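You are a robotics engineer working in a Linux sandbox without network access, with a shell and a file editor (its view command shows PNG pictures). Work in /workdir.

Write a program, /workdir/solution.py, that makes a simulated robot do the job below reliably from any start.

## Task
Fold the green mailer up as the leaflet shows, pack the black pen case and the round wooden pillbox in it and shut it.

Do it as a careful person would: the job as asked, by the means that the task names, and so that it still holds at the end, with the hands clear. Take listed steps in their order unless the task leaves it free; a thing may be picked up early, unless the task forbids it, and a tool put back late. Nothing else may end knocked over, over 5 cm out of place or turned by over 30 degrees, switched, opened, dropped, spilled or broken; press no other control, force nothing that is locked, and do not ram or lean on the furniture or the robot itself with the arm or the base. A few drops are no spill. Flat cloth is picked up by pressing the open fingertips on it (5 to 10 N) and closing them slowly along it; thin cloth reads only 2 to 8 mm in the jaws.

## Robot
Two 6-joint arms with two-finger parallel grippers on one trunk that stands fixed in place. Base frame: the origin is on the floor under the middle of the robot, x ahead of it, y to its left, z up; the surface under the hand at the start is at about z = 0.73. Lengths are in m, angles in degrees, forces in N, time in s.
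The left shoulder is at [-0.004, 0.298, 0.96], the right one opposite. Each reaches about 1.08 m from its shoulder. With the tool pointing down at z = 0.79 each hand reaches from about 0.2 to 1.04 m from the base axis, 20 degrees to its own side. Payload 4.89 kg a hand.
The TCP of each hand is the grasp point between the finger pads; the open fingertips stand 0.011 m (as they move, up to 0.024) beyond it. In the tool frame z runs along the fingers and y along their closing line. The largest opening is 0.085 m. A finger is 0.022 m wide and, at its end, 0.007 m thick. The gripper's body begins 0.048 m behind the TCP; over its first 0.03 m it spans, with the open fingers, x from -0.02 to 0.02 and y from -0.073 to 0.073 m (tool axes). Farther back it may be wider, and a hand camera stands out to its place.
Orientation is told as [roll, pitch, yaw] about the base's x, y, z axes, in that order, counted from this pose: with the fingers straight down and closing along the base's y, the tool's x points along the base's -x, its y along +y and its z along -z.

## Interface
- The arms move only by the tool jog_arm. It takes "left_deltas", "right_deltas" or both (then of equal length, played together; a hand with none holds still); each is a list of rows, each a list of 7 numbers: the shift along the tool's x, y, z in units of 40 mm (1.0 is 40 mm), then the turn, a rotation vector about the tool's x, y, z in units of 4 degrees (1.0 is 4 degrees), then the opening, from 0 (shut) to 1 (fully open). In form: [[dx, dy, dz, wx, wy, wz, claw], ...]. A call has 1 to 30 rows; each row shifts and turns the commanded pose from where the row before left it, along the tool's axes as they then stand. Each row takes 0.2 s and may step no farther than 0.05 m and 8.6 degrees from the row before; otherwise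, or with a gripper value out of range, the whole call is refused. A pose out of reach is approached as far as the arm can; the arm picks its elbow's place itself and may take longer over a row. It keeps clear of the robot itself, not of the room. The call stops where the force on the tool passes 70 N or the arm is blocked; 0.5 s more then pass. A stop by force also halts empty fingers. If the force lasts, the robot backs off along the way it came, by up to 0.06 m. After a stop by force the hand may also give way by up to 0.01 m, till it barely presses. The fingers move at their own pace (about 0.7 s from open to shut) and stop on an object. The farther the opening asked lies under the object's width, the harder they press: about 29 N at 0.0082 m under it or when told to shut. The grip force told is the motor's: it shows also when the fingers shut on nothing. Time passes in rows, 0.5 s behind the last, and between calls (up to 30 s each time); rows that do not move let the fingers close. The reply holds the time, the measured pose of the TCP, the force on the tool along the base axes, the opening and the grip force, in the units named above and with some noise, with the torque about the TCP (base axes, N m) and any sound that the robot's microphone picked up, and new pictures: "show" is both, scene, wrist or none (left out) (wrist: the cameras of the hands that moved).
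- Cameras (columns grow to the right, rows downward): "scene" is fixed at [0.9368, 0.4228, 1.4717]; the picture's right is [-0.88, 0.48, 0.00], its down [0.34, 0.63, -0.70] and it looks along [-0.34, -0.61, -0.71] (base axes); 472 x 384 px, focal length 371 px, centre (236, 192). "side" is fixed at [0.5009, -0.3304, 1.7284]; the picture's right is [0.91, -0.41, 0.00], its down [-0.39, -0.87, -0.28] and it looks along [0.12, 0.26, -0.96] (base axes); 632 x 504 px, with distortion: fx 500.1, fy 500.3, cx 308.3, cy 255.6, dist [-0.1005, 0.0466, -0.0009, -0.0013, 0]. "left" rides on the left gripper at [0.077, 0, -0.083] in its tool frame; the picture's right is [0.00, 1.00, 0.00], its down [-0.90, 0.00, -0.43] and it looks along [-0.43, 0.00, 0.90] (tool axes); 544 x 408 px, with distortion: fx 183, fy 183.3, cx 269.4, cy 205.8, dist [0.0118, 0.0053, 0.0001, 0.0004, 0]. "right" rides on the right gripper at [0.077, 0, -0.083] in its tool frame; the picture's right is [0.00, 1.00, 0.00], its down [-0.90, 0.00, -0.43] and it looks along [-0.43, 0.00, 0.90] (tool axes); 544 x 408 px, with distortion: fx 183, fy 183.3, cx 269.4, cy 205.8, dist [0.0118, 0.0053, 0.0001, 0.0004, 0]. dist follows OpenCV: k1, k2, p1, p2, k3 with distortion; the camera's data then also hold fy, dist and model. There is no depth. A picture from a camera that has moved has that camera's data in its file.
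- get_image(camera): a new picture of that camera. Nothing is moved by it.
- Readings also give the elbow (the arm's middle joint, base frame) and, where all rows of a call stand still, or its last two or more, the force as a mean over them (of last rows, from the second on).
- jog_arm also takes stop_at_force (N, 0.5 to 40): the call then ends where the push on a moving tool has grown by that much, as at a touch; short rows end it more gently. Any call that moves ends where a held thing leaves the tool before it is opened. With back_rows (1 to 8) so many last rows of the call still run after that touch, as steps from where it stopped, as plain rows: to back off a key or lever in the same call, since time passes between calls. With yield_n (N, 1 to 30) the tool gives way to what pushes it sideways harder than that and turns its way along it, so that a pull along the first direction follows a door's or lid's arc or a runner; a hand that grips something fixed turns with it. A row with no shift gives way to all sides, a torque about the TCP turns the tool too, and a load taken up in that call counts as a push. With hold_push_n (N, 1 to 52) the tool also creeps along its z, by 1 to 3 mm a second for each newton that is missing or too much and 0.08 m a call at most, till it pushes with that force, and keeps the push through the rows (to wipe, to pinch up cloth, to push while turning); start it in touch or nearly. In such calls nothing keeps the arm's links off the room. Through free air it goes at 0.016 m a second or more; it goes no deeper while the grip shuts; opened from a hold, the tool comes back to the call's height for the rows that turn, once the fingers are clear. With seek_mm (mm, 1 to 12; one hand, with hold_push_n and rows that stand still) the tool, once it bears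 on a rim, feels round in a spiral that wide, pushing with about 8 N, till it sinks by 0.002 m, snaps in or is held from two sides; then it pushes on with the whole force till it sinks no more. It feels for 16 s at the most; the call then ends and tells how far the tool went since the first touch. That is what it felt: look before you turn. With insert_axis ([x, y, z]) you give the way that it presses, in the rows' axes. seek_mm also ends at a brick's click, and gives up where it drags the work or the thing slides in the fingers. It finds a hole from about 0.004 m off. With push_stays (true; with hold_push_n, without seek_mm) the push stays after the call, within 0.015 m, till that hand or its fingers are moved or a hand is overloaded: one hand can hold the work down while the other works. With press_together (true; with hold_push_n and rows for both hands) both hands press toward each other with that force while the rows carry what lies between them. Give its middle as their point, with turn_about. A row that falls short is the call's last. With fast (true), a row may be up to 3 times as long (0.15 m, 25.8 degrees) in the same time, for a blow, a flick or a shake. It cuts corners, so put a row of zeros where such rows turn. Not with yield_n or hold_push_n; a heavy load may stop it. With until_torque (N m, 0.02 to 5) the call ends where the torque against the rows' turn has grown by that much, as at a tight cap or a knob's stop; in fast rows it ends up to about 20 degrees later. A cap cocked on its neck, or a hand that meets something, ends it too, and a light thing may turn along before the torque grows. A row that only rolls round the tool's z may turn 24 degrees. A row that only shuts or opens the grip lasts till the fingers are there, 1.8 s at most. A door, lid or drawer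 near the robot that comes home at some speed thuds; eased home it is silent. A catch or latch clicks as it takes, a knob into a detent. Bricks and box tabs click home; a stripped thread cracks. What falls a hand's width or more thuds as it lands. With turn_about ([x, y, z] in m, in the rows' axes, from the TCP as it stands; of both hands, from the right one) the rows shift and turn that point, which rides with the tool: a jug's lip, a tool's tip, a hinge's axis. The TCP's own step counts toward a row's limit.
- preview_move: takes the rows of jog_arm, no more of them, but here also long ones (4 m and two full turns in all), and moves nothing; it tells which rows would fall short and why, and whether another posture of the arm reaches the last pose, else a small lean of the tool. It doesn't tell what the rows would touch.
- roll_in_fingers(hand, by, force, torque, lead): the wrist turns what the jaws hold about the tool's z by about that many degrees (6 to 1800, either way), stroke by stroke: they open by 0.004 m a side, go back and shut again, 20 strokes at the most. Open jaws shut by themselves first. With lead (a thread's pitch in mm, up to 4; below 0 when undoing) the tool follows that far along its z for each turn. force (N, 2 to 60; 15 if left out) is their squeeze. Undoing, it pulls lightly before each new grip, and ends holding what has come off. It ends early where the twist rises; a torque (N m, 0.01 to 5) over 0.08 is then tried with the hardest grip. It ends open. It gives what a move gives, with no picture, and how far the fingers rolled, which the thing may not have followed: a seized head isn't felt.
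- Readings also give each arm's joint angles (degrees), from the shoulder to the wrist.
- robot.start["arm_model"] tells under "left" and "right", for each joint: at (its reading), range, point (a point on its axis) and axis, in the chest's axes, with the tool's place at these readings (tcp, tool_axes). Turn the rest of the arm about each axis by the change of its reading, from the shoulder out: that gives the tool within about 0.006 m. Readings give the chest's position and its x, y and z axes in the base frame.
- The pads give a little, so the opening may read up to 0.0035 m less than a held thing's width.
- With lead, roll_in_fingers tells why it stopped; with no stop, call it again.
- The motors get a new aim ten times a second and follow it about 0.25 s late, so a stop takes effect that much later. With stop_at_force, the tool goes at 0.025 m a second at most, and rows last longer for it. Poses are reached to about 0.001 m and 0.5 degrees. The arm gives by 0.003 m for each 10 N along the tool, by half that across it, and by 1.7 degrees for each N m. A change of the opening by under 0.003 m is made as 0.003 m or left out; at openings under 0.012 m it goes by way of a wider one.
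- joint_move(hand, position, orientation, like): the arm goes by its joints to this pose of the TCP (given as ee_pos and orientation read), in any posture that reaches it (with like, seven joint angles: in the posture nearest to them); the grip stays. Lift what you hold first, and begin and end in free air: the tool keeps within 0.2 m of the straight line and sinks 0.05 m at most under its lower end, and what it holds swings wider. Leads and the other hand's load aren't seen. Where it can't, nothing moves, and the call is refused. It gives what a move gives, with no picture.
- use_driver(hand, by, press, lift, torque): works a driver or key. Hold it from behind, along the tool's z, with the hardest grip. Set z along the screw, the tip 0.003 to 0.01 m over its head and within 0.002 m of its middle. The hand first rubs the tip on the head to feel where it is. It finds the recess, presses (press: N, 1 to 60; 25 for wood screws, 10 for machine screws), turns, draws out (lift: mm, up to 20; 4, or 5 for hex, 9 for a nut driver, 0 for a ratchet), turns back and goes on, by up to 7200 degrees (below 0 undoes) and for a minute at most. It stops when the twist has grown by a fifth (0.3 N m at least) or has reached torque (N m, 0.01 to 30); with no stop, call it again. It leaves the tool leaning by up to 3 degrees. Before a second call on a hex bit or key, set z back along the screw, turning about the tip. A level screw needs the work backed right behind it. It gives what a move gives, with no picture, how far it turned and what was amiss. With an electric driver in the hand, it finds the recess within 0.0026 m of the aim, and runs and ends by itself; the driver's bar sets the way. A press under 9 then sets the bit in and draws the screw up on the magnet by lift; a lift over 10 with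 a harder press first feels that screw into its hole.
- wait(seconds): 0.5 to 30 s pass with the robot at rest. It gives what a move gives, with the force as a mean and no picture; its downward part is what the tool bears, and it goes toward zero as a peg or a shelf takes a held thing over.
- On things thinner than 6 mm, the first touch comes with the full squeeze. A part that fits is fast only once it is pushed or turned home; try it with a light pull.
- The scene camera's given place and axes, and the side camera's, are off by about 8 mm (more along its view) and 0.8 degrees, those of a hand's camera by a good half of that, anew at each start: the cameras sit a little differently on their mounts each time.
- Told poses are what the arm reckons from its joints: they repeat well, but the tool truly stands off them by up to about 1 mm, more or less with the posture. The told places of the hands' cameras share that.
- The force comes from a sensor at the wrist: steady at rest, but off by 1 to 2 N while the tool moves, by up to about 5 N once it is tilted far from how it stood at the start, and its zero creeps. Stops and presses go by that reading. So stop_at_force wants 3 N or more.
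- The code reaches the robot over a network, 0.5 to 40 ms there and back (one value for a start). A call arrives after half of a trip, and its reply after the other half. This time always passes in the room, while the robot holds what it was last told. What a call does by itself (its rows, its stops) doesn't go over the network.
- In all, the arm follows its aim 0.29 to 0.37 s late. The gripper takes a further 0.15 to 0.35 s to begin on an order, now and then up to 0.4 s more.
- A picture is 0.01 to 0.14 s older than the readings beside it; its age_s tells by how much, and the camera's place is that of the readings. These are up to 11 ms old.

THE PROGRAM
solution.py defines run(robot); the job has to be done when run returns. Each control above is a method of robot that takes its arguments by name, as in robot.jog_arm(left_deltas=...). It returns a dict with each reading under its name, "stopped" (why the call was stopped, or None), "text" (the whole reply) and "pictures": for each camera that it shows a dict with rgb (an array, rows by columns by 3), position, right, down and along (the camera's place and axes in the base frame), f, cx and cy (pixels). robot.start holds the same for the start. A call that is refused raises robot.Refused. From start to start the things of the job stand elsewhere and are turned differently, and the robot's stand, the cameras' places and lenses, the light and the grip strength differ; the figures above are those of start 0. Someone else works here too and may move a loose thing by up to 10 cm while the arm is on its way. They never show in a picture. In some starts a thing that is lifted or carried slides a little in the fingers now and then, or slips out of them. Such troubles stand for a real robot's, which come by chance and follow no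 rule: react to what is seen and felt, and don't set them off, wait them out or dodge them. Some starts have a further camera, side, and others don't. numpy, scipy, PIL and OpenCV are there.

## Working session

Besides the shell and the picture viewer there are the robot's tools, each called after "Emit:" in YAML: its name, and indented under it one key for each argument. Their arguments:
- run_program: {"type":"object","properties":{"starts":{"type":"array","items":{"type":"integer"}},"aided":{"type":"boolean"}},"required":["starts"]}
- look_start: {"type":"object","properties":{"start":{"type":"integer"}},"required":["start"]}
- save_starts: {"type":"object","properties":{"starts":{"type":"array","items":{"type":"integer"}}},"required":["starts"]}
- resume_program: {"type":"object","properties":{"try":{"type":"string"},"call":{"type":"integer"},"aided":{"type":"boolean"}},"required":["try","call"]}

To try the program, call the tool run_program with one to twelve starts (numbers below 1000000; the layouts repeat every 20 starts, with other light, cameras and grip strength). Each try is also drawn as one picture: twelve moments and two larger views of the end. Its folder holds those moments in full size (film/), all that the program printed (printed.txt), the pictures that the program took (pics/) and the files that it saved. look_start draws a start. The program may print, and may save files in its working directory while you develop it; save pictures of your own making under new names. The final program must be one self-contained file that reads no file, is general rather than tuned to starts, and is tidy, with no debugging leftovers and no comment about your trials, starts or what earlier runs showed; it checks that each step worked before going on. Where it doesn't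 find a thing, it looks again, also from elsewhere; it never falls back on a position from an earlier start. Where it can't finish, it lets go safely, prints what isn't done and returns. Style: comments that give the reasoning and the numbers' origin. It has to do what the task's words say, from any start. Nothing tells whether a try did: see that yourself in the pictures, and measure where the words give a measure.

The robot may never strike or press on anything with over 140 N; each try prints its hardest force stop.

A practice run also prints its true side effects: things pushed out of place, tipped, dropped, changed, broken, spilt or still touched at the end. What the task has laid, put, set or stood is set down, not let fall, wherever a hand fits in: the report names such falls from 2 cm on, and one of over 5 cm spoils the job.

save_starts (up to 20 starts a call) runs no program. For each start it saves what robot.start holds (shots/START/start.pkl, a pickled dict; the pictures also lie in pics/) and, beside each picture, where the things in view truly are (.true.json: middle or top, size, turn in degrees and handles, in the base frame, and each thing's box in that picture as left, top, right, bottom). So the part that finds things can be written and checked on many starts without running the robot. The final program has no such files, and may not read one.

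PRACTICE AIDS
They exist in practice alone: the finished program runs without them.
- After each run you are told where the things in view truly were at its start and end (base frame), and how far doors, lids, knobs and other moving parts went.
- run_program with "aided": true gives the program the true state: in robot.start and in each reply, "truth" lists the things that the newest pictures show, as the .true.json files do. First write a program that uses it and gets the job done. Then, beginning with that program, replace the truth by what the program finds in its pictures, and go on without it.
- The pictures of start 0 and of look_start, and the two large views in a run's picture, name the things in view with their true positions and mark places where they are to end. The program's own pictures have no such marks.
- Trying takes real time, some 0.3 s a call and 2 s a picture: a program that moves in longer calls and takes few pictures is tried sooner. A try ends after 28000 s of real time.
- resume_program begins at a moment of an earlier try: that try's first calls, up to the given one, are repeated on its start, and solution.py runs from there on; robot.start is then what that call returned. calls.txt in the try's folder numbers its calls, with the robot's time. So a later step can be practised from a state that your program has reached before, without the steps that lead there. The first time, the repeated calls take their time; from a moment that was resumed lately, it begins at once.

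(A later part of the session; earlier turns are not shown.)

```bash
cd /workdir && sed -n 420,860p solution.py
```

```text
    index, found = [], []
    for i in np.flatnonzero(in_view):
        green = colour[i, :, 0]
        ends = 6 + np.flatnonzero((green[6:-6] > GREEN) & (green[7:-5] <= GREEN))
        if len(ends):
            end = ends[np.argmin(abs(steps[ends]))]
            if green[end - 6:end].min() > GREEN > green[end + 1:end + 7].max():
                # Blur spreads the step; its middle is where half of it is made.
                share = (green[end - 5:end + 7] - green[end + 6]) / (green[end - 5] - green[end + 6])
                index.append(i)
                found.append(pixels[i] + normals[i] * (steps[end - 5] + 0.5 * np.clip(share, 0, 1).sum() - 0.25))
    return np.array(index, int), np.reshape(found, (-1, 2)), normals[index], int(in_view.sum())


def fit_mailer(views, box, folds, free=(), cameras=(), spans=(6, 3)):
    """Fine fit of the place, the creases named in `free` and the mounts of `cameras`.

    Gives the frame, the folds and the share of the silhouette in view that agrees to 1.5 px.
    """
    count = 3 + len(free)

    def mounts(values):
        return dict(zip(cameras, values[count + 1:].reshape(-1, 6)))

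    def misses(values):
        state, errors = changed(box, folds, free, values), []
        for view, (index, found, normals, _) in zip(views, matches):
            pixels = view.pixels(rims(*state, view.eye()[0])[0][index], mounts(values).get(view.camera))
            errors.append(np.sum((found - pixels) * normals, 1) - values[count])
        return np.concatenate([*errors, 0.5 * values / spread])

    # What the pictures leave open stays near its first value. After the mailer's own values come
    # the pixels by which blur widens the green, and the mounts with their stated errors.
    spread = np.array([15, 15, 5, *[10] * len(free), 0.1, *[5, 5, 7, 0.5, 0.5, 0.5] * len(cameras)])
    values = np.concatenate([np.zeros(count + 1), *(camera.mount for camera in cameras)])
    for span in spans:
        matches = [match_outline(view, *changed(box, folds, free, values), span) for view in views]
        fit = least_squares(misses, values, loss="soft_l1", f_scale=span / 8, x_scale=spread, max_nfev=8)
        values = fit.x
        for camera, mount in mounts(values).items():
            camera.mount = mount
    agreeing = np.sum(abs(fit.fun[:-len(values)]) < 1.5)
    return *changed(box, folds, free, values), agreeing / max(30, sum(match[3] for match in matches))


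def ear_angle(views, box, folds, ear):
    """An ear stands before other card, so it is found where its rim shows the most contrast."""
    points, normals = (part[abs(RIMS[ear][0][:, 0]) > 95] for part in RIMS[ear])

    def contrast(angle):
        axes, origin = panel_places(box, {**folds, ear: angle})[ear]
        across = origin + (points[:, None] + normals[:, None] * sweep(-5, 5, 1)[:, None]) @ axes.T
        return np.nansum([np.minimum(np.ptp(view.sample(across)[..., 2], axis=1), 0.5) for view in views])

    return max(sweep(-30, 130, 2), key=contrast)


# ---------------------------------------------------------------- the table and what lies on it

CELL = 4.0                              # of the maps, which cover all that the arms reach
GRID = np.dstack(np.meshgrid(np.arange(100, 1300, CELL), np.arange(-1100, 1100, CELL), indexing="ij"))
ORIGIN = Frame(0, 0, 0, 0)
THINGS = {"pen case": (135, 36, 19), "pillbox": (51, 51, 20)}      # length, width and height, as measured


def level(points, height):
    """A 2-d array of (x, y) as points at one height."""
    return np.dstack([points, np.full(points.shape[:2], height)])


def stamp(shapes, margin=0):
    """Outlines, widened by a margin, as map cells within 340 mm of their origin; the blank takes 297."""
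    half = round(340 / CELL)
    cells = np.ones((2 * half + 1, 2 * half + 1), np.uint8)
    for corners in shapes:
        cv2.fillPoly(cells, [np.int32(8 * (corners[:, 1::-1] / CELL + half))], 0, shift=3)
    return np.float32(cv2.distanceTransform(cells, cv2.DIST_L2, 5) * CELL <= margin)


def find_blank(views, height):
    """The flat blank's place and turn to a cell and 5 degrees, or None."""
    green = np.float32(np.any([view.sample(level(GRID, height + BOARD))[..., 0] > GREEN for view in views], 0))
    best = 0.45, None                   # hands and arms may hide half of it
    for yaw in range(-180, 180, 5):
        shapes = outlines(Frame(0, 0, 0, yaw), {})
        pattern = (2 * stamp(shapes) - stamp(shapes, 24)) / stamp(shapes).sum()
        score = cv2.filter2D(green, -1, pattern, borderType=cv2.BORDER_CONSTANT)
        if score.max() > best[0]:
            best = score.max(), Frame(*GRID.reshape(-1, 2)[score.argmax()], height, yaw)
    return best[1]


def learn_table_colour(views, blank):
    """Most of a band 15 to 60 mm round the flat blank is table."""
    shapes = outlines(ORIGIN, {})
    cells = np.argwhere(stamp(shapes, 60) > stamp(shapes, 15)) * CELL - 340
    band = blank.to_base(level(cells[None], 0))
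    for camera in {view.camera for view in views}:
        camera.table = np.nanmedian(np.hstack([view.sample(band) for view in views if view.camera is camera])[0], 0)


def square(middle, half, cell):
    """A grid like GRID round a point."""
    return np.dstack(np.meshgrid(*[sweep(-half, half, cell)] * 2, indexing="ij")) + middle[:2]


def likeness(views, colours, name):
    """From 0 to 1, how much each cell's colour is like the thing's. Deep shade passes for the case."""
    _, less_blue, darker = np.moveaxis(np.array([[[view.camera.table]] for view in views]) - colours, -1, 0)
    if name == "pillbox":               # its wood is 0.7 to 1.1 less blue than the table
        like = np.interp(less_blue, [0.5, 0.7], [0, 1])
    else:                               # 1.1 darker than the table, or 0.2 less blue where it glares
        like = np.interp(np.maximum(darker, 0) + 8 * less_blue, [0.7, 1.1], [0, 1])
    # Hands differ from view to view, so the view that is least like the thing counts.
    return np.nan_to_num(np.fmin.reduce(like * ~(colours[..., 0] > GREEN)))


def edge_field(colours, cell):
    """Sharp edges as complex numbers of size up to 1; shadows are too soft to count.

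    The angle is twice that of the edge's normal, so it does not matter which side is lighter.
    """
    # A full edge changes greenness, blueness or lightness by this much from cell to cell.
    dx, dy = np.gradient(colours / (np.sqrt(cell) * np.array([0.035, 0.028, 0.065])), axis=(1, 2))
    steps = (dx + 1j * dy) ** 2
    seen = np.isfinite(steps).all(-1)
    steps[~seen] = 0
    return (steps.sum(-1) / np.maximum(abs(steps).sum(-1), 1)).sum(0) / np.maximum(seen.sum(0), 1)


def find_thing(views, name, grid, floor, allowed=True):
    """The frame (X along it) of a thing that lies at height `floor` within the grid, or None.

    Its top has the right colour, and an edge on each of its four sides.
    """
    def mean_under(weights, image):
        return cv2.filter2D(np.float32(image), -1, np.float32(weights))

    length, width, height = THINGS[name]
    cell = grid[1, 0, 0] - grid[0, 0, 0]
    colours = np.array([view.sample(level(grid, floor + height)) for view in views])
    like, edges = likeness(views, colours, name), edge_field(colours, cell)
    offsets = square(ORIGIN.origin, cell * round((length / 2 + 8) / cell), cell)
    # A dark edge or corner has the colour and two sides of the four, which scores a quarter. On the
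    # coarse map the rims of shadows count as edges too, so more is asked there.
    best = 0.42 if cell == CELL else 0.32, None
    for yaw in [0] if name == "pillbox" else np.arange(0, 180, cell):
        u, v = np.moveaxis(offsets @ turn(0, 0, yaw)[:2, :2], -1, 0)
        ends, flanks = abs(u) - length / 2, abs(v) - width / 2
        outside, normal = np.maximum(ends, flanks), yaw + 90 * (flanks >= ends)
        if name == "pillbox":
            outside, normal = np.hypot(u, v) - width / 2, bearing(offsets)
        quarters = np.where(ends > flanks, u > 0, 2 + (v > 0))
        sides = []
        for quarter in range(4):
            line = (quarters == quarter) * lack(abs(outside), 1.2 * cell)
            line /= line.sum()
            sides.append(mean_under(line * cos(2 * normal), edges.real)
                         + mean_under(line * sin(2 * normal), edges.imag))
        top = outside < -2
        score = (np.min(sides, 0) + np.mean(sides, 0)) / 2 * mean_under(top / top.sum(), like) * allowed
        if score.max() > best[0]:
            best = score.max(), Frame(*grid.reshape(-1, 2)[score.argmax()], floor, yaw)
    return best[1]


class Table:
    """The table's front edge, its ends, and the free room on it."""

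    def __init__(self, views, blank):
        points = level(GRID, blank.origin[2])
        colours = [view.sample(points) for view in views]
        # Only the table has its colour, so one view of it proves a cell bare.
        bare = np.any([view.is_table(colour) for view, colour in zip(views, colours)], 0)
        under_blank = np.zeros(bare.shape, np.uint8)
        for corners in outlines(blank, {}):
            cv2.fillPoly(under_blank, [np.int32(np.round((corners[:, 1::-1] - GRID[0, 0, ::-1]) / CELL))], 1)
        free = np.uint8(bare) | cv2.dilate(under_blank, np.ones((5, 5)))
        free = cv2.morphologyEx(free, cv2.MORPH_OPEN, np.ones((3, 3)))
        parts = cv2.connectedComponents(free, connectivity=4)[1]
        free = parts == parts[under_blank > 0][0]
        self.frame = self.front_edge(points[free & bare], blank)
        x, y, _ = np.moveaxis(self.frame.from_base(points), -1, 0)
        # Ends and depth are those of the free part; percentiles leave out stray cells.
        front = free & (y > 0) & (y < 300)
        self.ends = np.percentile(x[front], [0.1, 99.9])
        behind = free & (abs(x - self.frame.from_base(blank.origin)[0]) < 150)
        self.depth = np.percentile(y[behind], 97)
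        self.top = (y > 0) & (y < self.depth + 100) & (x > self.ends[0]) & (x < self.ends[1])
        # Card may overhang the front edge, up to the robot's trunk.
        free |= (y < 2 * CELL) & (x > self.ends[0]) & (x < self.ends[1]) & (GRID[..., 0] > 160)
        self.gaps = CELL * (cv2.distanceTransform(np.uint8(free), cv2.DIST_L2, 5)
                            - cv2.distanceTransform(np.uint8(~free), cv2.DIST_L2, 5))

    @staticmethod
    def front_edge(points, blank):
        """The frame on the front edge, Y inward: the line before the blank along which most table begins.

        Counting both sides of each line keeps patches of floor in the table's colour from swaying it.
        """
        best = 0, None
        for yaw in bearing(blank.origin) - 90 + sweep(-60, 60, 0.25):
            inward = np.array([-sin(yaw), cos(yaw)])
            lines = np.arange(blank.origin[:2] @ inward, 0, -1)
            counts = np.searchsorted(np.sort(points[:, :2] @ inward), np.add.outer(lines, (-12, 0, 12)))
            gain = counts @ (1, -2, 1)
            if gain.max() > best[0]:
                best = gain.max(), Frame(*lines[gain.argmax()] * inward, blank.origin[2], yaw)
        return best[1]

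    def gap(self, places, points):
        """For each place, the least distance from these points to anything on the table."""
        cells = np.int32(np.round((placed(places, points)[..., :2] - GRID[0, 0]) / CELL))
        return self.gaps[tuple(np.moveaxis(np.clip(cells, 0, np.array(self.gaps.shape) - 1), -1, 0))].min(-1)

    def inside(self, points):
        """How far points lie inside the front edge."""
        return self.frame.from_base(points)[..., 1]

    def from_ends(self, points):
        """How far points lie from the nearer end."""
        x = self.frame.from_base(points)[..., 0]
        return np.minimum(x - self.ends[0], self.ends[1] - x)

    def slack(self, side, tcp, along):
        """The arm's slack, with a wall taken to stand at the table's ends and behind the free part."""
        joints = wrist_joints(side, tcp, along)
        room = np.minimum(self.from_ends(joints) - 64, self.depth - self.inside(joints)).min(0)
        return np.minimum(arm_slack(side, joints), room)

    def reach(self, places, side, path):
        """For each place of the mailer, the arm's least slack along a fingertip path."""
        tcp, axes, _ = zip(*(Frame(0, 0, self.frame.origin[2], 0).pose(side, *tip) for tip in path))
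        along = placed(places * (0, 0, 1), np.array(axes)[..., 2])
        return self.slack(side, placed(places, tcp), along).min(-1)

    def places(self, along, inside, turns):
        """All combinations of distances along and inside the edge and turns against it."""
        x, y, turns = np.reshape(np.meshgrid(along, inside, turns), (3, -1))
        return np.column_stack([self.frame.to_base(np.column_stack([x, y, 0 * x]))[:, :2], self.frame.yaw + turns])

    def route(self, box, goal, folds):
        """Places from the box to the goal: slide, turn about MIDDLE where there is room, slide."""
        start, end = (np.array([*frame.to_base(MIDDLE)[:2], frame.yaw]) for frame in (box, goal))
        # With MIDDLE 100 mm inside the edge or more, the blank cannot tip off the table.
        spots = np.vstack([start, end, self.places(sweep(*self.ends, 16), sweep(100, 260, 16), 0)])[:, :2]
        short = wrap(goal.yaw - box.yaw)
        routes = []
        for spot, change in itertools.product(spots, (short, short - math.copysign(360, short))):
            stops = start, (*spot, box.yaw), (*spot, box.yaw + change), (*end[:2], box.yaw + change)
            routes.append(np.vstack([np.linspace(a, b, 21)[1:] for a, b in zip(stops, stops[1:])]))
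        routes = np.array(routes)
        # A degree moves the rim by 4.4 mm. Room under 20 mm makes a stretch count many times over.
        steps = np.diff(routes, axis=1, prepend=np.tile(start, (len(routes), 1, 1)))
        steps = np.linalg.norm(steps * (1, 1, 4.4), axis=2)
        points = footprint(folds) - MIDDLE
        gaps = np.array([self.gap(route, points) for route in routes])
        best = np.argmin(np.sum(steps * (1 + (lack(gaps, 20) / 4) ** 2), 1))
        travelled = np.cumsum([0, *steps[best]])
        route = np.column_stack([np.interp(sweep(0, travelled[-1], 15), travelled, column)
                                 for column in np.vstack([start, routes[best]]).T])
        route[:, :2] = placed(route, [-MIDDLE])[:, 0, :2]
        return route


def footprint(folds):
    """Points round the mailer's shadow on the table, in its own frame."""
    return rims(ORIGIN, folds, UP)[0][::3] * (1, 1, 0)


# ---------------------------------------------------------------- fingertip paths
#
# Places on the card follow from the panels' sizes. Leans and waypoints are those at which the
# hand, with its links and camera, clears the table, the other hand and all the other panels.


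class Tip:
    """A pose of the right hand in the mailer's frame: between the fingertips, tool axes, opening."""

    def __init__(self, place, axes, opening=0):
        self.place, self.axes, self.opening = np.array(place, float), axes, opening

    def __iter__(self):
        return iter((self.place, self.axes, self.opening))

    def shifted(self, x=0, y=0, z=0):
        return Tip(self.place + (x, y, z), self.axes, self.opening)

    def drawn_back(self, distance):
        return self.shifted(*-distance * self.axes[:, 2])

    def opened(self, opening):
        return Tip(self.place, self.axes, opening)


HOME = Tip((190, 60, 250), lean(15, 0))         # the camera overlooks the box, upright lid and all
ASIDE = HOME.shifted(70, 0, 30)                 # out of the other hand's way
BESIDE = Tip((160, -50, 160), lean(20, 0, 45))  # on the way to the front, clear of folded wings


def wall_axes(end, angle):
    """Directions up the front (end -1) or back (+1) wall and out of its outer face."""
    return np.array([0, end * cos(angle), sin(angle)]), np.array([0, end * sin(angle), -cos(angle)])


def on_wall(end, angle, x, up):
    """A point of the wall's outer face, so far up from its crease."""
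    along, outside = wall_axes(end, angle)
    return (x, end * HINGE, BOARD / 2) + up * along + BOARD / 2 * outside


def resting(x, y, axes, opening=0):
    """A finger that rests on flat card."""
    return Tip(touching(np.array([x, y, BOARD]), UP, axes), axes, opening)


HOLD_BACK = resting(45, 102, lean(25, 20, 60))
HOLD_BASE = resting(45, 8, lean(28, 0))
# Two fingers, so that the blank cannot turn; the second leans toward an arm at full stretch.
HOLD_SIDE = resting(185, 0, lean(15, 0, 90), 70), resting(195, 0, turn(0, 0, -45) @ lean(25, 0, 90), 60)


def hook(y, z, tilt=30):
    """The open hand, leaning over the table's edge, with its near finger's pad ending at y, z."""
    return Tip((40, y + 42.5 * cos(tilt), z + 42.5 * sin(tilt)), lean(0, -tilt, 90), 85)


def hook_lift(angle, crease=-HINGE):
    """The near finger lifts the card, 14 mm from its front edge, about the crease at this Y."""
    return hook(*on_wall(-1, angle, 0, crease + 106.5)[1:] + (crease + HINGE, 0))


HOOK_IN = [hook(-138, 45, 15), hook(-130, 0, 25), hook(-112, -28)]
TIP_UP = [hook_lift(angle, HINGE) for angle in sweep(0, 84, 8.4)]
# The far finger comes down on the base in an arc that pushes it neither back nor forward.
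ROCK_DOWN = [hook(-17 - 105 * cos(angle), -39 + 105 * sin(angle)) for angle in sweep(46, 4, 7)]


def wall_grip(angle, x=40, up=42, out=0):
    """Pinches the front wall from above its edge."""
    return Tip((x, -HINGE, BOARD / 2) + up * wall_axes(-1, angle)[0], turn(90 - angle, 0, 0) @ lean(out, 0, 90))


def wall_hold(angle):
    """The pinch that holds the box, leaning out of the other hand's way."""
    return wall_grip(angle, 50, 44, 30)


def front_press(angle):
    """Beyond 123 degrees the hand has no room to turn; its near finger alone presses on."""
    place = on_wall(-1, angle, 40, 46) + 7 * np.array([0, cos(33), -sin(33)])
    return Tip(place, turn(-33, 0, 0) @ lean(0, 0, 90), 14)


FRONT_OVER = [*map(wall_grip, sweep(67, 123, 8)), *map(front_press, (123, *sweep(123, 154, 5)))]


def lid_push(angle, back=0, up=None):
    """Turns the back wall by the lid that stands on it: at the flap's edge, or lower on its face."""
    along, outside = wall_axes(1, angle)
    axes, x = lean(np.interp(angle, [50, 125], [28, 10]), back), np.interp(angle, [50, 125], [25, 0])
    if up is None:
        return Tip((x, HINGE + 12.5, -20.5) + 233 * along, axes)
    return Tip(touching(on_wall(1, angle, x, up), outside, axes), axes)


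BACK_UP = [lid_push(angle, np.interp(angle, [45, 80], [-6, 0])) for angle in sweep(27, 92, 6.5)]
ROUND_LID = [Tip((170, 0, 120), lean(20, 0, 50)), Tip((180, 200, BACK_UP[0].place[2]), lean(20, -6)),
             BACK_UP[0].shifted(105)]
# The finger slides down to the wall itself, so that the lid's own crease is spared.
BACK_OVER = [lid_push(*values) for values in (
    (102, 6, 208), (112, 15, 205), (122, 22, 170), (128, 22, 110), (134, 18, 60), (141, 11, 54), (148, 5, 52))]
OFF_LID = Tip((150, 100, 270), HOME.axes)
RIGHTING = [lid_push(52).shifted(170), lid_push(52).shifted(85), *map(lid_push, (*sweep(52, 102, 7), 95, 88, 81)),
            lid_push(81).shifted(z=50), OFF_LID]


def along_swing(angle, *values):
    """A value for an ear or wing at this angle, from seven given along its swing."""
    return np.interp(angle, (-25, 0, 30, 60, 90, 130, 165), values)


def flap_push(crease, outward, angle, radius, axes):
    """The shut finger on the outer face of an ear or wing that swings in about an upright crease."""
    along, outside = cos(angle) * ACROSS - sin(angle) * outward, sin(angle) * ACROSS + cos(angle) * outward
    return Tip(touching(crease + radius * along + BOARD / 2 * outside, outside, axes), axes)


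def ear_push(end, wall, angle):
    """The finger on the front (end -1) or back (+1) ear, whose wall stands at `wall` degrees."""
    at = functools.partial(along_swing, angle)
    along, outward = wall_axes(end, wall)
    if end > 0:                         # the hand has to stay clear of the lid and its wing
        height = at(22, 22, 22, 22, 24, 28, 28)
        axes = lean(at(52, 52, 48, 42, 28, 10, 3), at(8, 0, -10, -18, -25, -27, -28))
    else:
        height, axes = 34, lean(12, at(-10, -10, -7, -3, 0, 0, 0))
    crease = (90, end * HINGE, BOARD / 2) + height * along
    return flap_push(crease, outward, angle, at(34, 34, 36, 38, 38, 38, 38), axes)


LID_HINGE = np.array([0, HINGE, 66.5])


def lid_axes(angle):
    """Directions along the lid (or flap) and out of its outer face; 0 is upright, 90 shut."""
    return wall_axes(1, 90 + angle)


def wing_push(angle):
    """The finger on a wing, leaning out and then forward so that the hand clears the lid."""
    at = functools.partial(along_swing, angle)
    axes = lean(at(45, 45, 42, 36, 26, 10, 3), at(8, 0, -10, -18, -25, -27, -28))
    return flap_push(LID_HINGE + (82, 0, 42), BACK, angle, 38, axes)


def swing(push, *approach):
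    """In to 168 degrees, and gently out again while the card springs back."""
    return ([*(push(-25).shifted(*shift) for shift in approach), *map(push, sweep(-25, 168, 12))],
            [*map(push, sweep(150, 70, 16)), push(70).drawn_back(70)])


def ear_legs(front_wall, back_wall):
    """Back ear in; out again and front ear in; out again."""
    back, back_out = swing(functools.partial(ear_push, 1, back_wall), (40, 0, 45), (25, 0, 0))
    front, front_out = swing(functools.partial(ear_push, -1, front_wall), (0, 0, 70))
    return back, [*back_out, Tip((150, -50, 110), front[0].axes), *front], front_out


WING_LEGS = swing(wing_push, (45, 0, 45), (25, 0, 0))


def tipped(tip, angle):
    """The pose that tips a held box backward about its back edge."""
    axes, pivot = turn(-angle, 0, 0), np.array([0, 58.0, 0])
    return Tip(pivot + axes @ (tip.place - pivot), axes @ tip.axes, tip.opening)


def heading(angle):
    """Direction across a side wall that is folded so far."""
    return np.array([cos(angle), 0, sin(angle)])
```

```bash
cd /workdir && sed -n 860,1240p solution.py
```

```text
    return np.array([cos(angle), 0, sin(angle)])


def side_lift(angle, y=-8, opening=0):
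    """A finger's flank on the side wall's free edge, 137 mm from its crease; the tip is 22 mm under it."""
    axes, edge = lean(np.interp(angle, [40, 90], [30, 14]), -4), (93.3, y, BOARD / 2) + 137 * heading(angle)
    return Tip(edge + 22 * axes[:, 2] - (11 + opening / 2) * axes[:, 1], axes, opening)


def roll(bend):
    """The inner finger rolls the inner wall over while the outer one backs the outer wall."""
    crease, outside = (93.3, -8, 66.5) + 6.9 * heading(90 + bend / 2), heading(bend)
    axes = lean(np.interp(bend, [0, 100, 165], [20, 22, 0]), -4)
    point = crease + np.interp(bend, [0, 130, 180], [46, 44, 40]) * heading(90 + bend) + BOARD / 2 * outside
    opening = 62 if bend < 90 else (97 - point[0]) / -axes[0, 1]
    corners = np.array([(0, opening / 2 + y, z) for y, z in ((0, 0), (7, 0), (12, -9))]) @ axes.T
    return Tip(point - corners[np.argmin(corners @ outside)], axes, opening)


def astride(z, opening=0, out=0, x=90):
    """A finger on either side of the double wall. Leaning so, the palm meets its top at z = 15."""
    return Tip((x, 15, z), lean(out, -32), opening)


UNDER_SIDE = side_lift(16, -32)
ROLL = [*map(roll, sweep(0, 150, 10))]
# The tabs drag on the base for the last 15 degrees: a deep pinch, turned outward, gets them over.
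DEEP_PINCH = [astride(27, 40, -4, 84), astride(19, 40, -10, 89),
              *(astride(19, 0, out) for out in (-10, -10, -10, -7, -4, -1, 2, 0, 0))]


def flap_grip(lid, flap):
    """Pinches the flap from above its edge, down to 14 mm from its crease."""
    knee = LID_HINGE + 30 * ACROSS + 109.7 * lid_axes(lid)[0]
    return Tip(knee + 14 * lid_axes(lid + flap)[0], turn(lid + flap, 0, 0) @ lean(0, 0, 90))


def flap_bend(part):
    """The lid is bent back as the flap is bent forward, so that the hand turns by 60 degrees only."""
    return flap_grip(-45 * part, 105 * part)


SET_DOWN = {"pen case": 0, "pillbox": -19}      # Y in the box; the case is then pushed back
HOVER = np.array([-65, 0, -150])                # from here (tool axes) a thing shows clear of the fingers
# Corners of the open fingers, their links and the camera, in the tool's axes.
HAND = np.array([(x, y * k, z) for k in (-1, 1) for x, y, z in (
    (11, 50, 11), (-11, 50, 11), (20, 73, -48), (-20, 73, -48), (105, 20, -83))])
INTO_BOX = [Tip((0, -45, 94), lean(0, 0)), Tip((0, 0, 89), lean(0, 0))]
OFF_BOX = Tip((150, -50, 140), lean(10, 0, 45))
OVER_BOX = Tip((-70, -40, 150), lean(-8, 0, 90))    # the camera then sees the whole floor


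def box_gap(points):
    """The least distance from these points to the open box: its body, and its lid with the wings."""
    blocks = ((-97, -60, 0), (97, 60, 68)), ((-85, 0, 0), (85, 110, 220))
    return min(np.linalg.norm(points - np.clip(points, *block), axis=1).min() for block in blocks)


def shove(x, y, z):
    """A finger in the box. The hand leans away from the front wall at first, then from the flap."""
    return Tip((x, y, z), lean(0, np.interp(y, [-40, 0], [6, -7])))


def on_lid(lid, up):
    """A point of the lid's outer face, so far from its hinge."""
    along, outside = lid_axes(lid)
    return LID_HINGE + up * along + BOARD / 2 * outside


def straddle(lid, flap):
    """Near finger on the flap, far finger on the lid (109.7 mm long), 50 mm apart: both angles are guided."""
    along, outside = lid_axes(lid + flap)
    near = LID_HINGE + 109.7 * lid_axes(lid)[0] + 37 * along + BOARD / 2 * outside
    depth = (on_lid(lid, 0) - near) @ lid_axes(lid)[1]
    tilt = max(-8, lid - 90 + math.degrees(math.asin(min(1, depth / 50))))
    across = np.array([0, cos(tilt), sin(tilt)])
    return Tip(near + max(0, 7 * across @ outside) * outside + 25 * across, lean(0, -tilt, 90), 50)


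def lid_press(lid, up, tilt=10):
    """The far finger alone on the lid."""
    return Tip(on_lid(lid, up) - 25 * np.array([0, cos(tilt), sin(tilt)]), lean(0, -tilt, 90), 50)


# (lid, flap): the flap is bent far enough in for its edge to pass behind the front wall.
TUCK = [straddle(*angles) for angles in (
    (-19, 57), (-10, 59), (0, 62), (10, 66), (20, 72), (28, 80), (35, 90), (41, 100), (46, 110),
    (50, 116), (54, 119), (58, 119), (62, 117), (65, 115))]
ONTO_LID = [Tip((130, 60, 265), lean(5, -15, 90), 50), Tip((0, TUCK[0].place[1] + 20, 255), TUCK[0].axes, 50),
            TUCK[0].shifted(*25 * lid_axes(38)[1]), TUCK[0]]
# Once the flap is in, one finger presses the lid home; 8 mm too deep is about 15 N.
SHUT = [lid_press(69, 62, 20), lid_press(72, 70, 17), lid_press(75, 78, 13),
        *(lid_press(angle, 78 + 1.3 * (angle - 75)) for angle in sweep(78, 87, 3)), lid_press(90, 98).shifted(z=-8)]
HOLD_RIM = Tip((100, 0, 65.7), lean(25, 0, 90))  # the finger's edge lies across the double wall's top


# ---------------------------------------------------------------- the job

TABLE_HEIGHT = 730.0                    # as the task states; a finger checks it
ENDS = {"front wall": (76, 98), "back wall": (55, 110)}     # the side walls will set both upright
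SQUEEZE = 5.0                           # about 11 N: the full 29 N would spoil the thin plastic case
OPEN_LID = {"lid": (-35, 0), "flap": (40, 75)}              # as they rest once the flap is creased


class Job:
    """The steps of the work, and what is known so far."""

    def __init__(self, robot):
        self.robot, self.hands = robot, Hands(robot)
        self.cameras = {side: Camera() for side in NAME}
        self.box = self.table = None
        self.folds = {}                 # {panel: angle of its crease}
        self.things = {}                # {name: frame}; None once picked up, or if not seen yet
        self.locked = set()             # the sides whose tabs have clicked home
        self.opener = self.creaser = RIGHT      # the hands that lift and that crease the first two walls

    # ---- moving

    def go(self, side, *path, **options):
        return self.hands.move({side: [self.box.pose(side, *tip) for tip in path]}, **options)

    def reachable(self, side, pose):
        """The pose, shifted level by as little as gives the arm some slack."""
        shifts = level(square(ORIGIN.origin, 300, 10), 0).reshape(-1, 3)
        tcp, along = pose[0] + shifts, pose[1][:, 2]
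        slack = self.table.slack(side, tcp, along) if self.table else arm_slack(side, wrist_joints(side, tcp, along))
        return tcp[np.argmin(np.linalg.norm(shifts, axis=1) + 10 * lack(slack, 25))], *pose[1:]

    def station(self, frame, tip, sides=NAME):
        """Takes the hands to mirrored places from which to look."""
        self.hands.move({side: [self.reachable(side, frame.pose(side, *tip))] for side in sides})

    def home(self, *sides):
        self.station(self.box, HOME, sides or NAME)

    def aloft(self, side, pose):
        """The pose, raised if need be to clear the upright lid and flap, which stand 235 mm high."""
        return self.reachable(side, (pose[0] + lack(pose[0][2] - self.box.origin[2], 270) * UP, *pose[1:]))

    def rise(self):
        self.hands.move({side: [self.aloft(side, self.hands.aim[side])] for side in NAME})

    def press(self, side, tip, depth=12):
        """The arm gives, so 12 mm too deep holds the card down with about 22 N."""
        self.go(side, tip.shifted(z=60), tip.shifted(z=6))
        self.go(side, tip.shifted(z=-depth), step=6)

    def let_go(self):
        """Sets down what is carried, frees pinched card, and draws each hand back and up."""
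        hands = self.hands
        for side in sorted(NAME, key=hands.gripping):
            with contextlib.suppress(Failed):
                if hands.gripping(side) and hands.opening(side) > 15:       # thicker than any card
                    tcp, *rest = hands.aim[side]
                    hands.move({side: [((*tcp[:2], self.box.origin[2] + 15), *rest)]}, carrying=True, stop_at_force=4)
                tcp, axes = hands.measured(side)
                opening = min(85, hands.opening(side) + 22 * hands.gripping(side))
                if tcp[2] < self.box.origin[2] + 245:
                    back = tcp - 70 * axes[:, 2], axes, opening
                    hands.move({side: [(tcp, axes, opening)] * 3 + [back, self.aloft(side, back)]})

    # ---- looking

    def views(self, sides=NAME):
        self.hands.wait(0.5)            # pictures are up to 0.14 s older than their camera's place
        return [View(self.robot.get_image(camera=NAME[side])["pictures"][NAME[side]], self.cameras[side],
                     self.hands.opening(side)) for side in sides]

    def look(self, *creases, sides=NAME):
        """Measures where the mailer is and how far the creases named are folded."""
        views, free = self.views(sides), [name for name in creases if "ear" not in name]
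        box, folds = search_mailer(views, self.box, self.folds, free)
        self.box, self.folds, _ = fit_mailer(views, box, folds, free, spans=(9, 5, 3))
        self.folds.update({name: ear_angle(views, self.box, self.folds, name) for name in creases if "ear" in name})
        return views

    def review(self, *creases):
        """Takes both hands to where they overlook the mailer, and looks."""
        if self.folds.get("front wall", 0) < 45:        # the flat blank may lie any way round
            self.station(Frame(*self.box.to_base(MIDDLE), self.table.frame.yaw), HOME.shifted(y=-50))
            return self.look(*creases)
        self.home()
        return self.look(*dict.fromkeys([*creases, *(() if self.locked else ENDS)]))

    def check_unmoved(self, side):
        """Someone may have moved the mailer while the other hand was on its way to it."""
        before = self.box
        self.look(sides=[side])
        if np.linalg.norm((self.box.place - before.place) * (1, 1, 2)) > 10:    # twice one camera's error
            raise Failed("the mailer has moved")
        self.box = before               # two cameras had measured it better than one

    def map_table(self, height):
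        """Finds the blank, and learns from it how the hands' cameras sit. Maps the table."""
        for rise in (0, 40, 80):
            middle = self.box.to_base(MIDDLE)
            stand, views = Frame(*middle, bearing(middle) - 90), []
            # Turning the hands about their axes tells a camera's error from the blank's place.
            for x, y, spin in ((230, -50, -45), (170, -50, 10), (160, -20, 90)):
                self.station(stand, Tip((x, y, 260 + rise), lean(0, 0, spin)))
                views += self.views()
            box = find_blank(views, height)
            if box:
                learn_table_colour(views, box)
                self.box, _, agreement = fit_mailer(views, box, {}, (), self.cameras.values(), (14, 8, 4, 3))
                if agreement > 0.8:
                    self.table = Table(views, self.box)
                    self.things = {name: find_thing(views, name, GRID, height, self.table.top) for name in THINGS}
                    return
        raise Failed("the flat mailer was not found")

    def survey(self):
        """Finds the blank and maps the table; a finger on the blank then checks the table's height."""
        views = [View(picture, Camera(), 85 if name in NAME.values() else None)
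                 for name, picture in self.robot.start["pictures"].items()]
        # If the first pictures do not show the blank, the hands begin straight ahead at half reach.
        self.box = find_blank(views, TABLE_HEIGHT) or Frame(600, 0, TABLE_HEIGHT, -90)
        self.map_table(TABLE_HEIGHT)
        self.review()
        tcp, axes, _ = self.plan_stroke(np.array([self.box.place] * 2))[RIGHT][0]
        self.hands.move({RIGHT: [(tcp + 130 * UP, axes, 0), (tcp + 30 * UP, axes, 0)]})
        self.hands.move({RIGHT: [(tcp - 30 * UP, axes, 0)]}, stop_at_force=4)
        higher = self.hands.measured(RIGHT)[0][2] - tcp[2]
        self.rise()
        if abs(higher) > BOARD + 2:     # less may be the finger's landing beside the card
            self.map_table(TABLE_HEIGHT + higher)

    # ---- sliding the flat blank

    def plan_edge_place(self):
        """Where along the edge, and with which hands, the front and back walls are creased."""
        # The front wall overhangs by 33 mm: room for a finger, with the base still well on the table.
        places = self.table.places(sweep(*self.table.ends, 10), 88, 0)
        distance = np.linalg.norm(places[:, :2] - self.box.origin[:2], axis=1)
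        reach = self.table.reach
        options = []
        for opener, creaser in ((RIGHT, RIGHT), (LEFT, LEFT), (RIGHT, LEFT), (LEFT, RIGHT)):
            slack = np.min([reach(places, opener, HOOK_IN + TIP_UP), reach(places, -opener, [HOLD_BACK, HOLD_BASE]),
                            reach(places, creaser, FRONT_OVER + ROUND_LID + BACK_UP + BACK_OVER),
                            np.max([reach(places, -creaser, [tip]) for tip in HOLD_SIDE], 0)], 0)
            cost = lack(self.table.gap(places, footprint({})), 45) + lack(slack, 40) + 10 * lack(slack, 5)
            cost += 0.1 * distance + 30 * (opener != creaser) + 5 * (opener == LEFT)
            options.append((cost.min(), opener, creaser, tuple(places[cost.argmin()])))
        _, self.opener, self.creaser, place = min(options)
        return self.box.moved_to(place)

    def plan_stroke(self, route):
        """Two fingers that slide the blank along as much of the route as they can: {side: poses}."""
        spots = level(np.dstack(np.meshgrid(sweep(-210, 210, 30), sweep(-90, 270, 30))), BOARD).reshape(-1, 3)
        card = cv2.erode(stamp(outlines(ORIGIN, {}), CELL), np.ones((13, 13)))
        spots = spots[card[tuple(np.int32((spots[:, :2].T + 340) / CELL))] > 0]
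        tracks = placed(route, spots) + self.box.origin[2] * UP
        axes, usable = {}, {}
        for side in NAME:
            # Each hand leans toward its own shoulder: it reaches farther and leaves the other room.
            away = bearing(tracks.mean((0, 1)) - shoulder(side))
            axes[side] = turn(20 * sin(away), -20 * cos(away), 0) @ DOWN
            slack = self.table.slack(side, tracks - 24 * axes[side][:, 2], axes[side][:, 2])
            usable[side] = (slack > 10) & (self.table.inside(tracks) > 20)
        # A hand is 146 mm wide. Of equally long strokes, that with a wide and central stance steers best.
        apart = tracks[:, :, None, 1] - tracks[:, None, :, 1]
        rows = np.cumprod(usable[LEFT][:, :, None] & usable[RIGHT][:, None] & (apart > 170), 0).sum(0)
        off_middle = np.linalg.norm(spots - MIDDLE, axis=1)
        score = rows + np.minimum(apart.min(0), 240) / 1000 - np.maximum.outer(off_middle, off_middle) / 3000
        pair = np.unravel_index(score.argmax(), score.shape)
        if rows[pair] < 2:
            raise Failed("the hands cannot reach the blank")
        return {side: [(touching(point, UP, axes[side]) - 24 * axes[side][:, 2], axes[side], 0)
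                       for point in tracks[:rows[pair], spot]] for side, spot in zip((LEFT, RIGHT), pair)}

    def bring_to_edge(self):
        """Card cannot be pinched off the table, so the front wall is slid out over the edge."""
        goal = self.plan_edge_place()

        def raised(strokes, index, *heights):
            return {side: [(path[index][0] + height * UP, *path[index][1:]) for height in heights]
                    for side, path in strokes.items()}

        for _ in range(12):
            x, y, _ = goal.from_base(self.box.origin)
            # Only the overhang has to be exact.
            if abs(x) < 12 and abs(y) < 3.5 and abs(wrap(self.box.yaw - goal.yaw)) < 1.5:
                return
            route = self.table.route(self.box, goal, {})
            strokes, planned = self.plan_stroke(route), self.box
            self.hands.move(raised(strokes, 0, 130))
            self.look()
            if np.linalg.norm(self.box.place - planned.place) < 15:
                # 6 mm too deep is about 10 N a finger; the pads grip card better than the table does.
                self.hands.move(raised(strokes, 0, 25, 4, -6))
                self.hands.move({side: [(tcp - 6 * UP, *rest) for tcp, *rest in strokes[side]] for side in NAME})
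                self.hands.move(raised(strokes, -1, -6, 6, 60))
                self.box = self.box.moved_to(route[len(strokes[LEFT]) - 1])
            self.review()
        raise Failed("the blank would not slide to the table's edge")

    # ---- front and back walls

    def start_back_crease(self, side):
        """Nothing gets under the lid, so the base is tipped up against the held back wall instead."""
        self.press(-side, HOLD_BACK)
        self.check_unmoved(side)
        self.go(side, *HOOK_IN, *TIP_UP)
        self.hands.wait(4)
        self.go(side, *TIP_UP[-2:2:-1])
        self.go(-side, HOLD_BACK.shifted(z=6), HOLD_BACK.shifted(z=105))
        # Rocking the base back onto the table lifts the lid.
        self.go(side, *ROCK_DOWN)
        self.go(-side, HOLD_BASE.shifted(z=95))
        self.press(-side, HOLD_BASE)
        self.go(side, *HOOK_IN[1::-1])
        self.home(side)
        self.folds["back wall"] = 38    # about half of the 84 degrees, after so short a dwell
        self.look("back wall")
        if self.folds["back wall"] < 28:
            raise Failed("the lid has not risen far enough for a finger to get under it")

    def hold_side(self, side):
        """Holds the blank down by its flat side wall."""
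        tip = max(HOLD_SIDE, key=lambda tip: min(self.table.reach(self.box.place, side, [tip]), 30))
        self.press(side, tip)
        return tip

    def check_pinch(self, side, panel):
        """The card is 3 mm thick, and may lie askew between the pads."""
        if not self.hands.gripping(side) or self.hands.opening(side) > 15:
            raise Failed(f"the {panel} is not between the fingers")

    def pinch(self, side, grip, panel="front wall", opening=36):
        """Comes down over a panel's free edge and closes on it."""
        around = grip.opened(opening)
        self.go(side, around.drawn_back(70), around.drawn_back(35))
        if not self.go(side, around, stop_at_force=6):
            raise Failed(f"the fingers have missed the {panel}")
        self.go(side, grip, grip, grip)
        self.check_pinch(side, panel)

    def lift_front(self, side):
        """Lifts the front wall to 60 degrees, where it lies along the fingers, and closes on it."""
        self.go(side, *HOOK_IN, *map(hook_lift, sweep(0, 60, 12)))
        grip = wall_grip(60)
        self.go(side, *(grip.shifted(*(opening / 2 - 1.5) * np.array([0, cos(30), sin(30)])).opened(opening)
                        for opening in (70, 50, 30, 12)), grip, grip)
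        self.check_pinch(side, "front wall")

    def release_front(self, side, first, last):
        """Follows the wall as it springs back, opening on the way."""
        angles = sweep(first, last, 8)
        path = [wall_grip(angle).opened(opening) for angle, opening in zip(angles, np.linspace(16, 30, len(angles)))]
        self.go(side, *path, path[-1].drawn_back(60))

    def begin_ends(self):
        """Gets both walls off the table. Ends with the front one pinched; gives the holding finger."""
        if self.folds.get("front wall", 0) > 45:
            hold = self.hold_side(-self.creaser)
            self.go(self.creaser, BESIDE)
            self.pinch(self.creaser, wall_grip(self.folds["front wall"]))
            return hold
        self.bring_to_edge()
        side = self.opener
        self.start_back_crease(side)
        self.lift_front(side)
        self.go(-side, HOLD_BASE.shifted(10, 0, 25), Tip((110, 0, 60), lean(22, 0, 30)))
        hold = self.hold_side(-side)
        if side != self.creaser:        # that arm is too far off to lean over the box
            self.go(side, *map(wall_grip, sweep(67, 99, 8)))
            self.hands.wait(3)
            self.release_front(side, 91, 60)
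            leaving, hold = hold, self.hold_side(side)
            self.go(-side, leaving.shifted(z=6), leaving.shifted(z=110))
            self.pinch(-side, wall_grip(60), opening=46)
        return hold

    def fold_ends(self):
        """A crease keeps 0.6 of its deepest fold once held there, so both walls go to about 145."""
        hold, side = self.begin_ends(), self.creaser
        self.go(side, *FRONT_OVER)
        self.hands.wait(12)
        self.go(side, *map(front_press, sweep(141, 123, 9)))
        self.release_front(side, 115, 86)
        self.go(side, *ROUND_LID, *BACK_UP)
```

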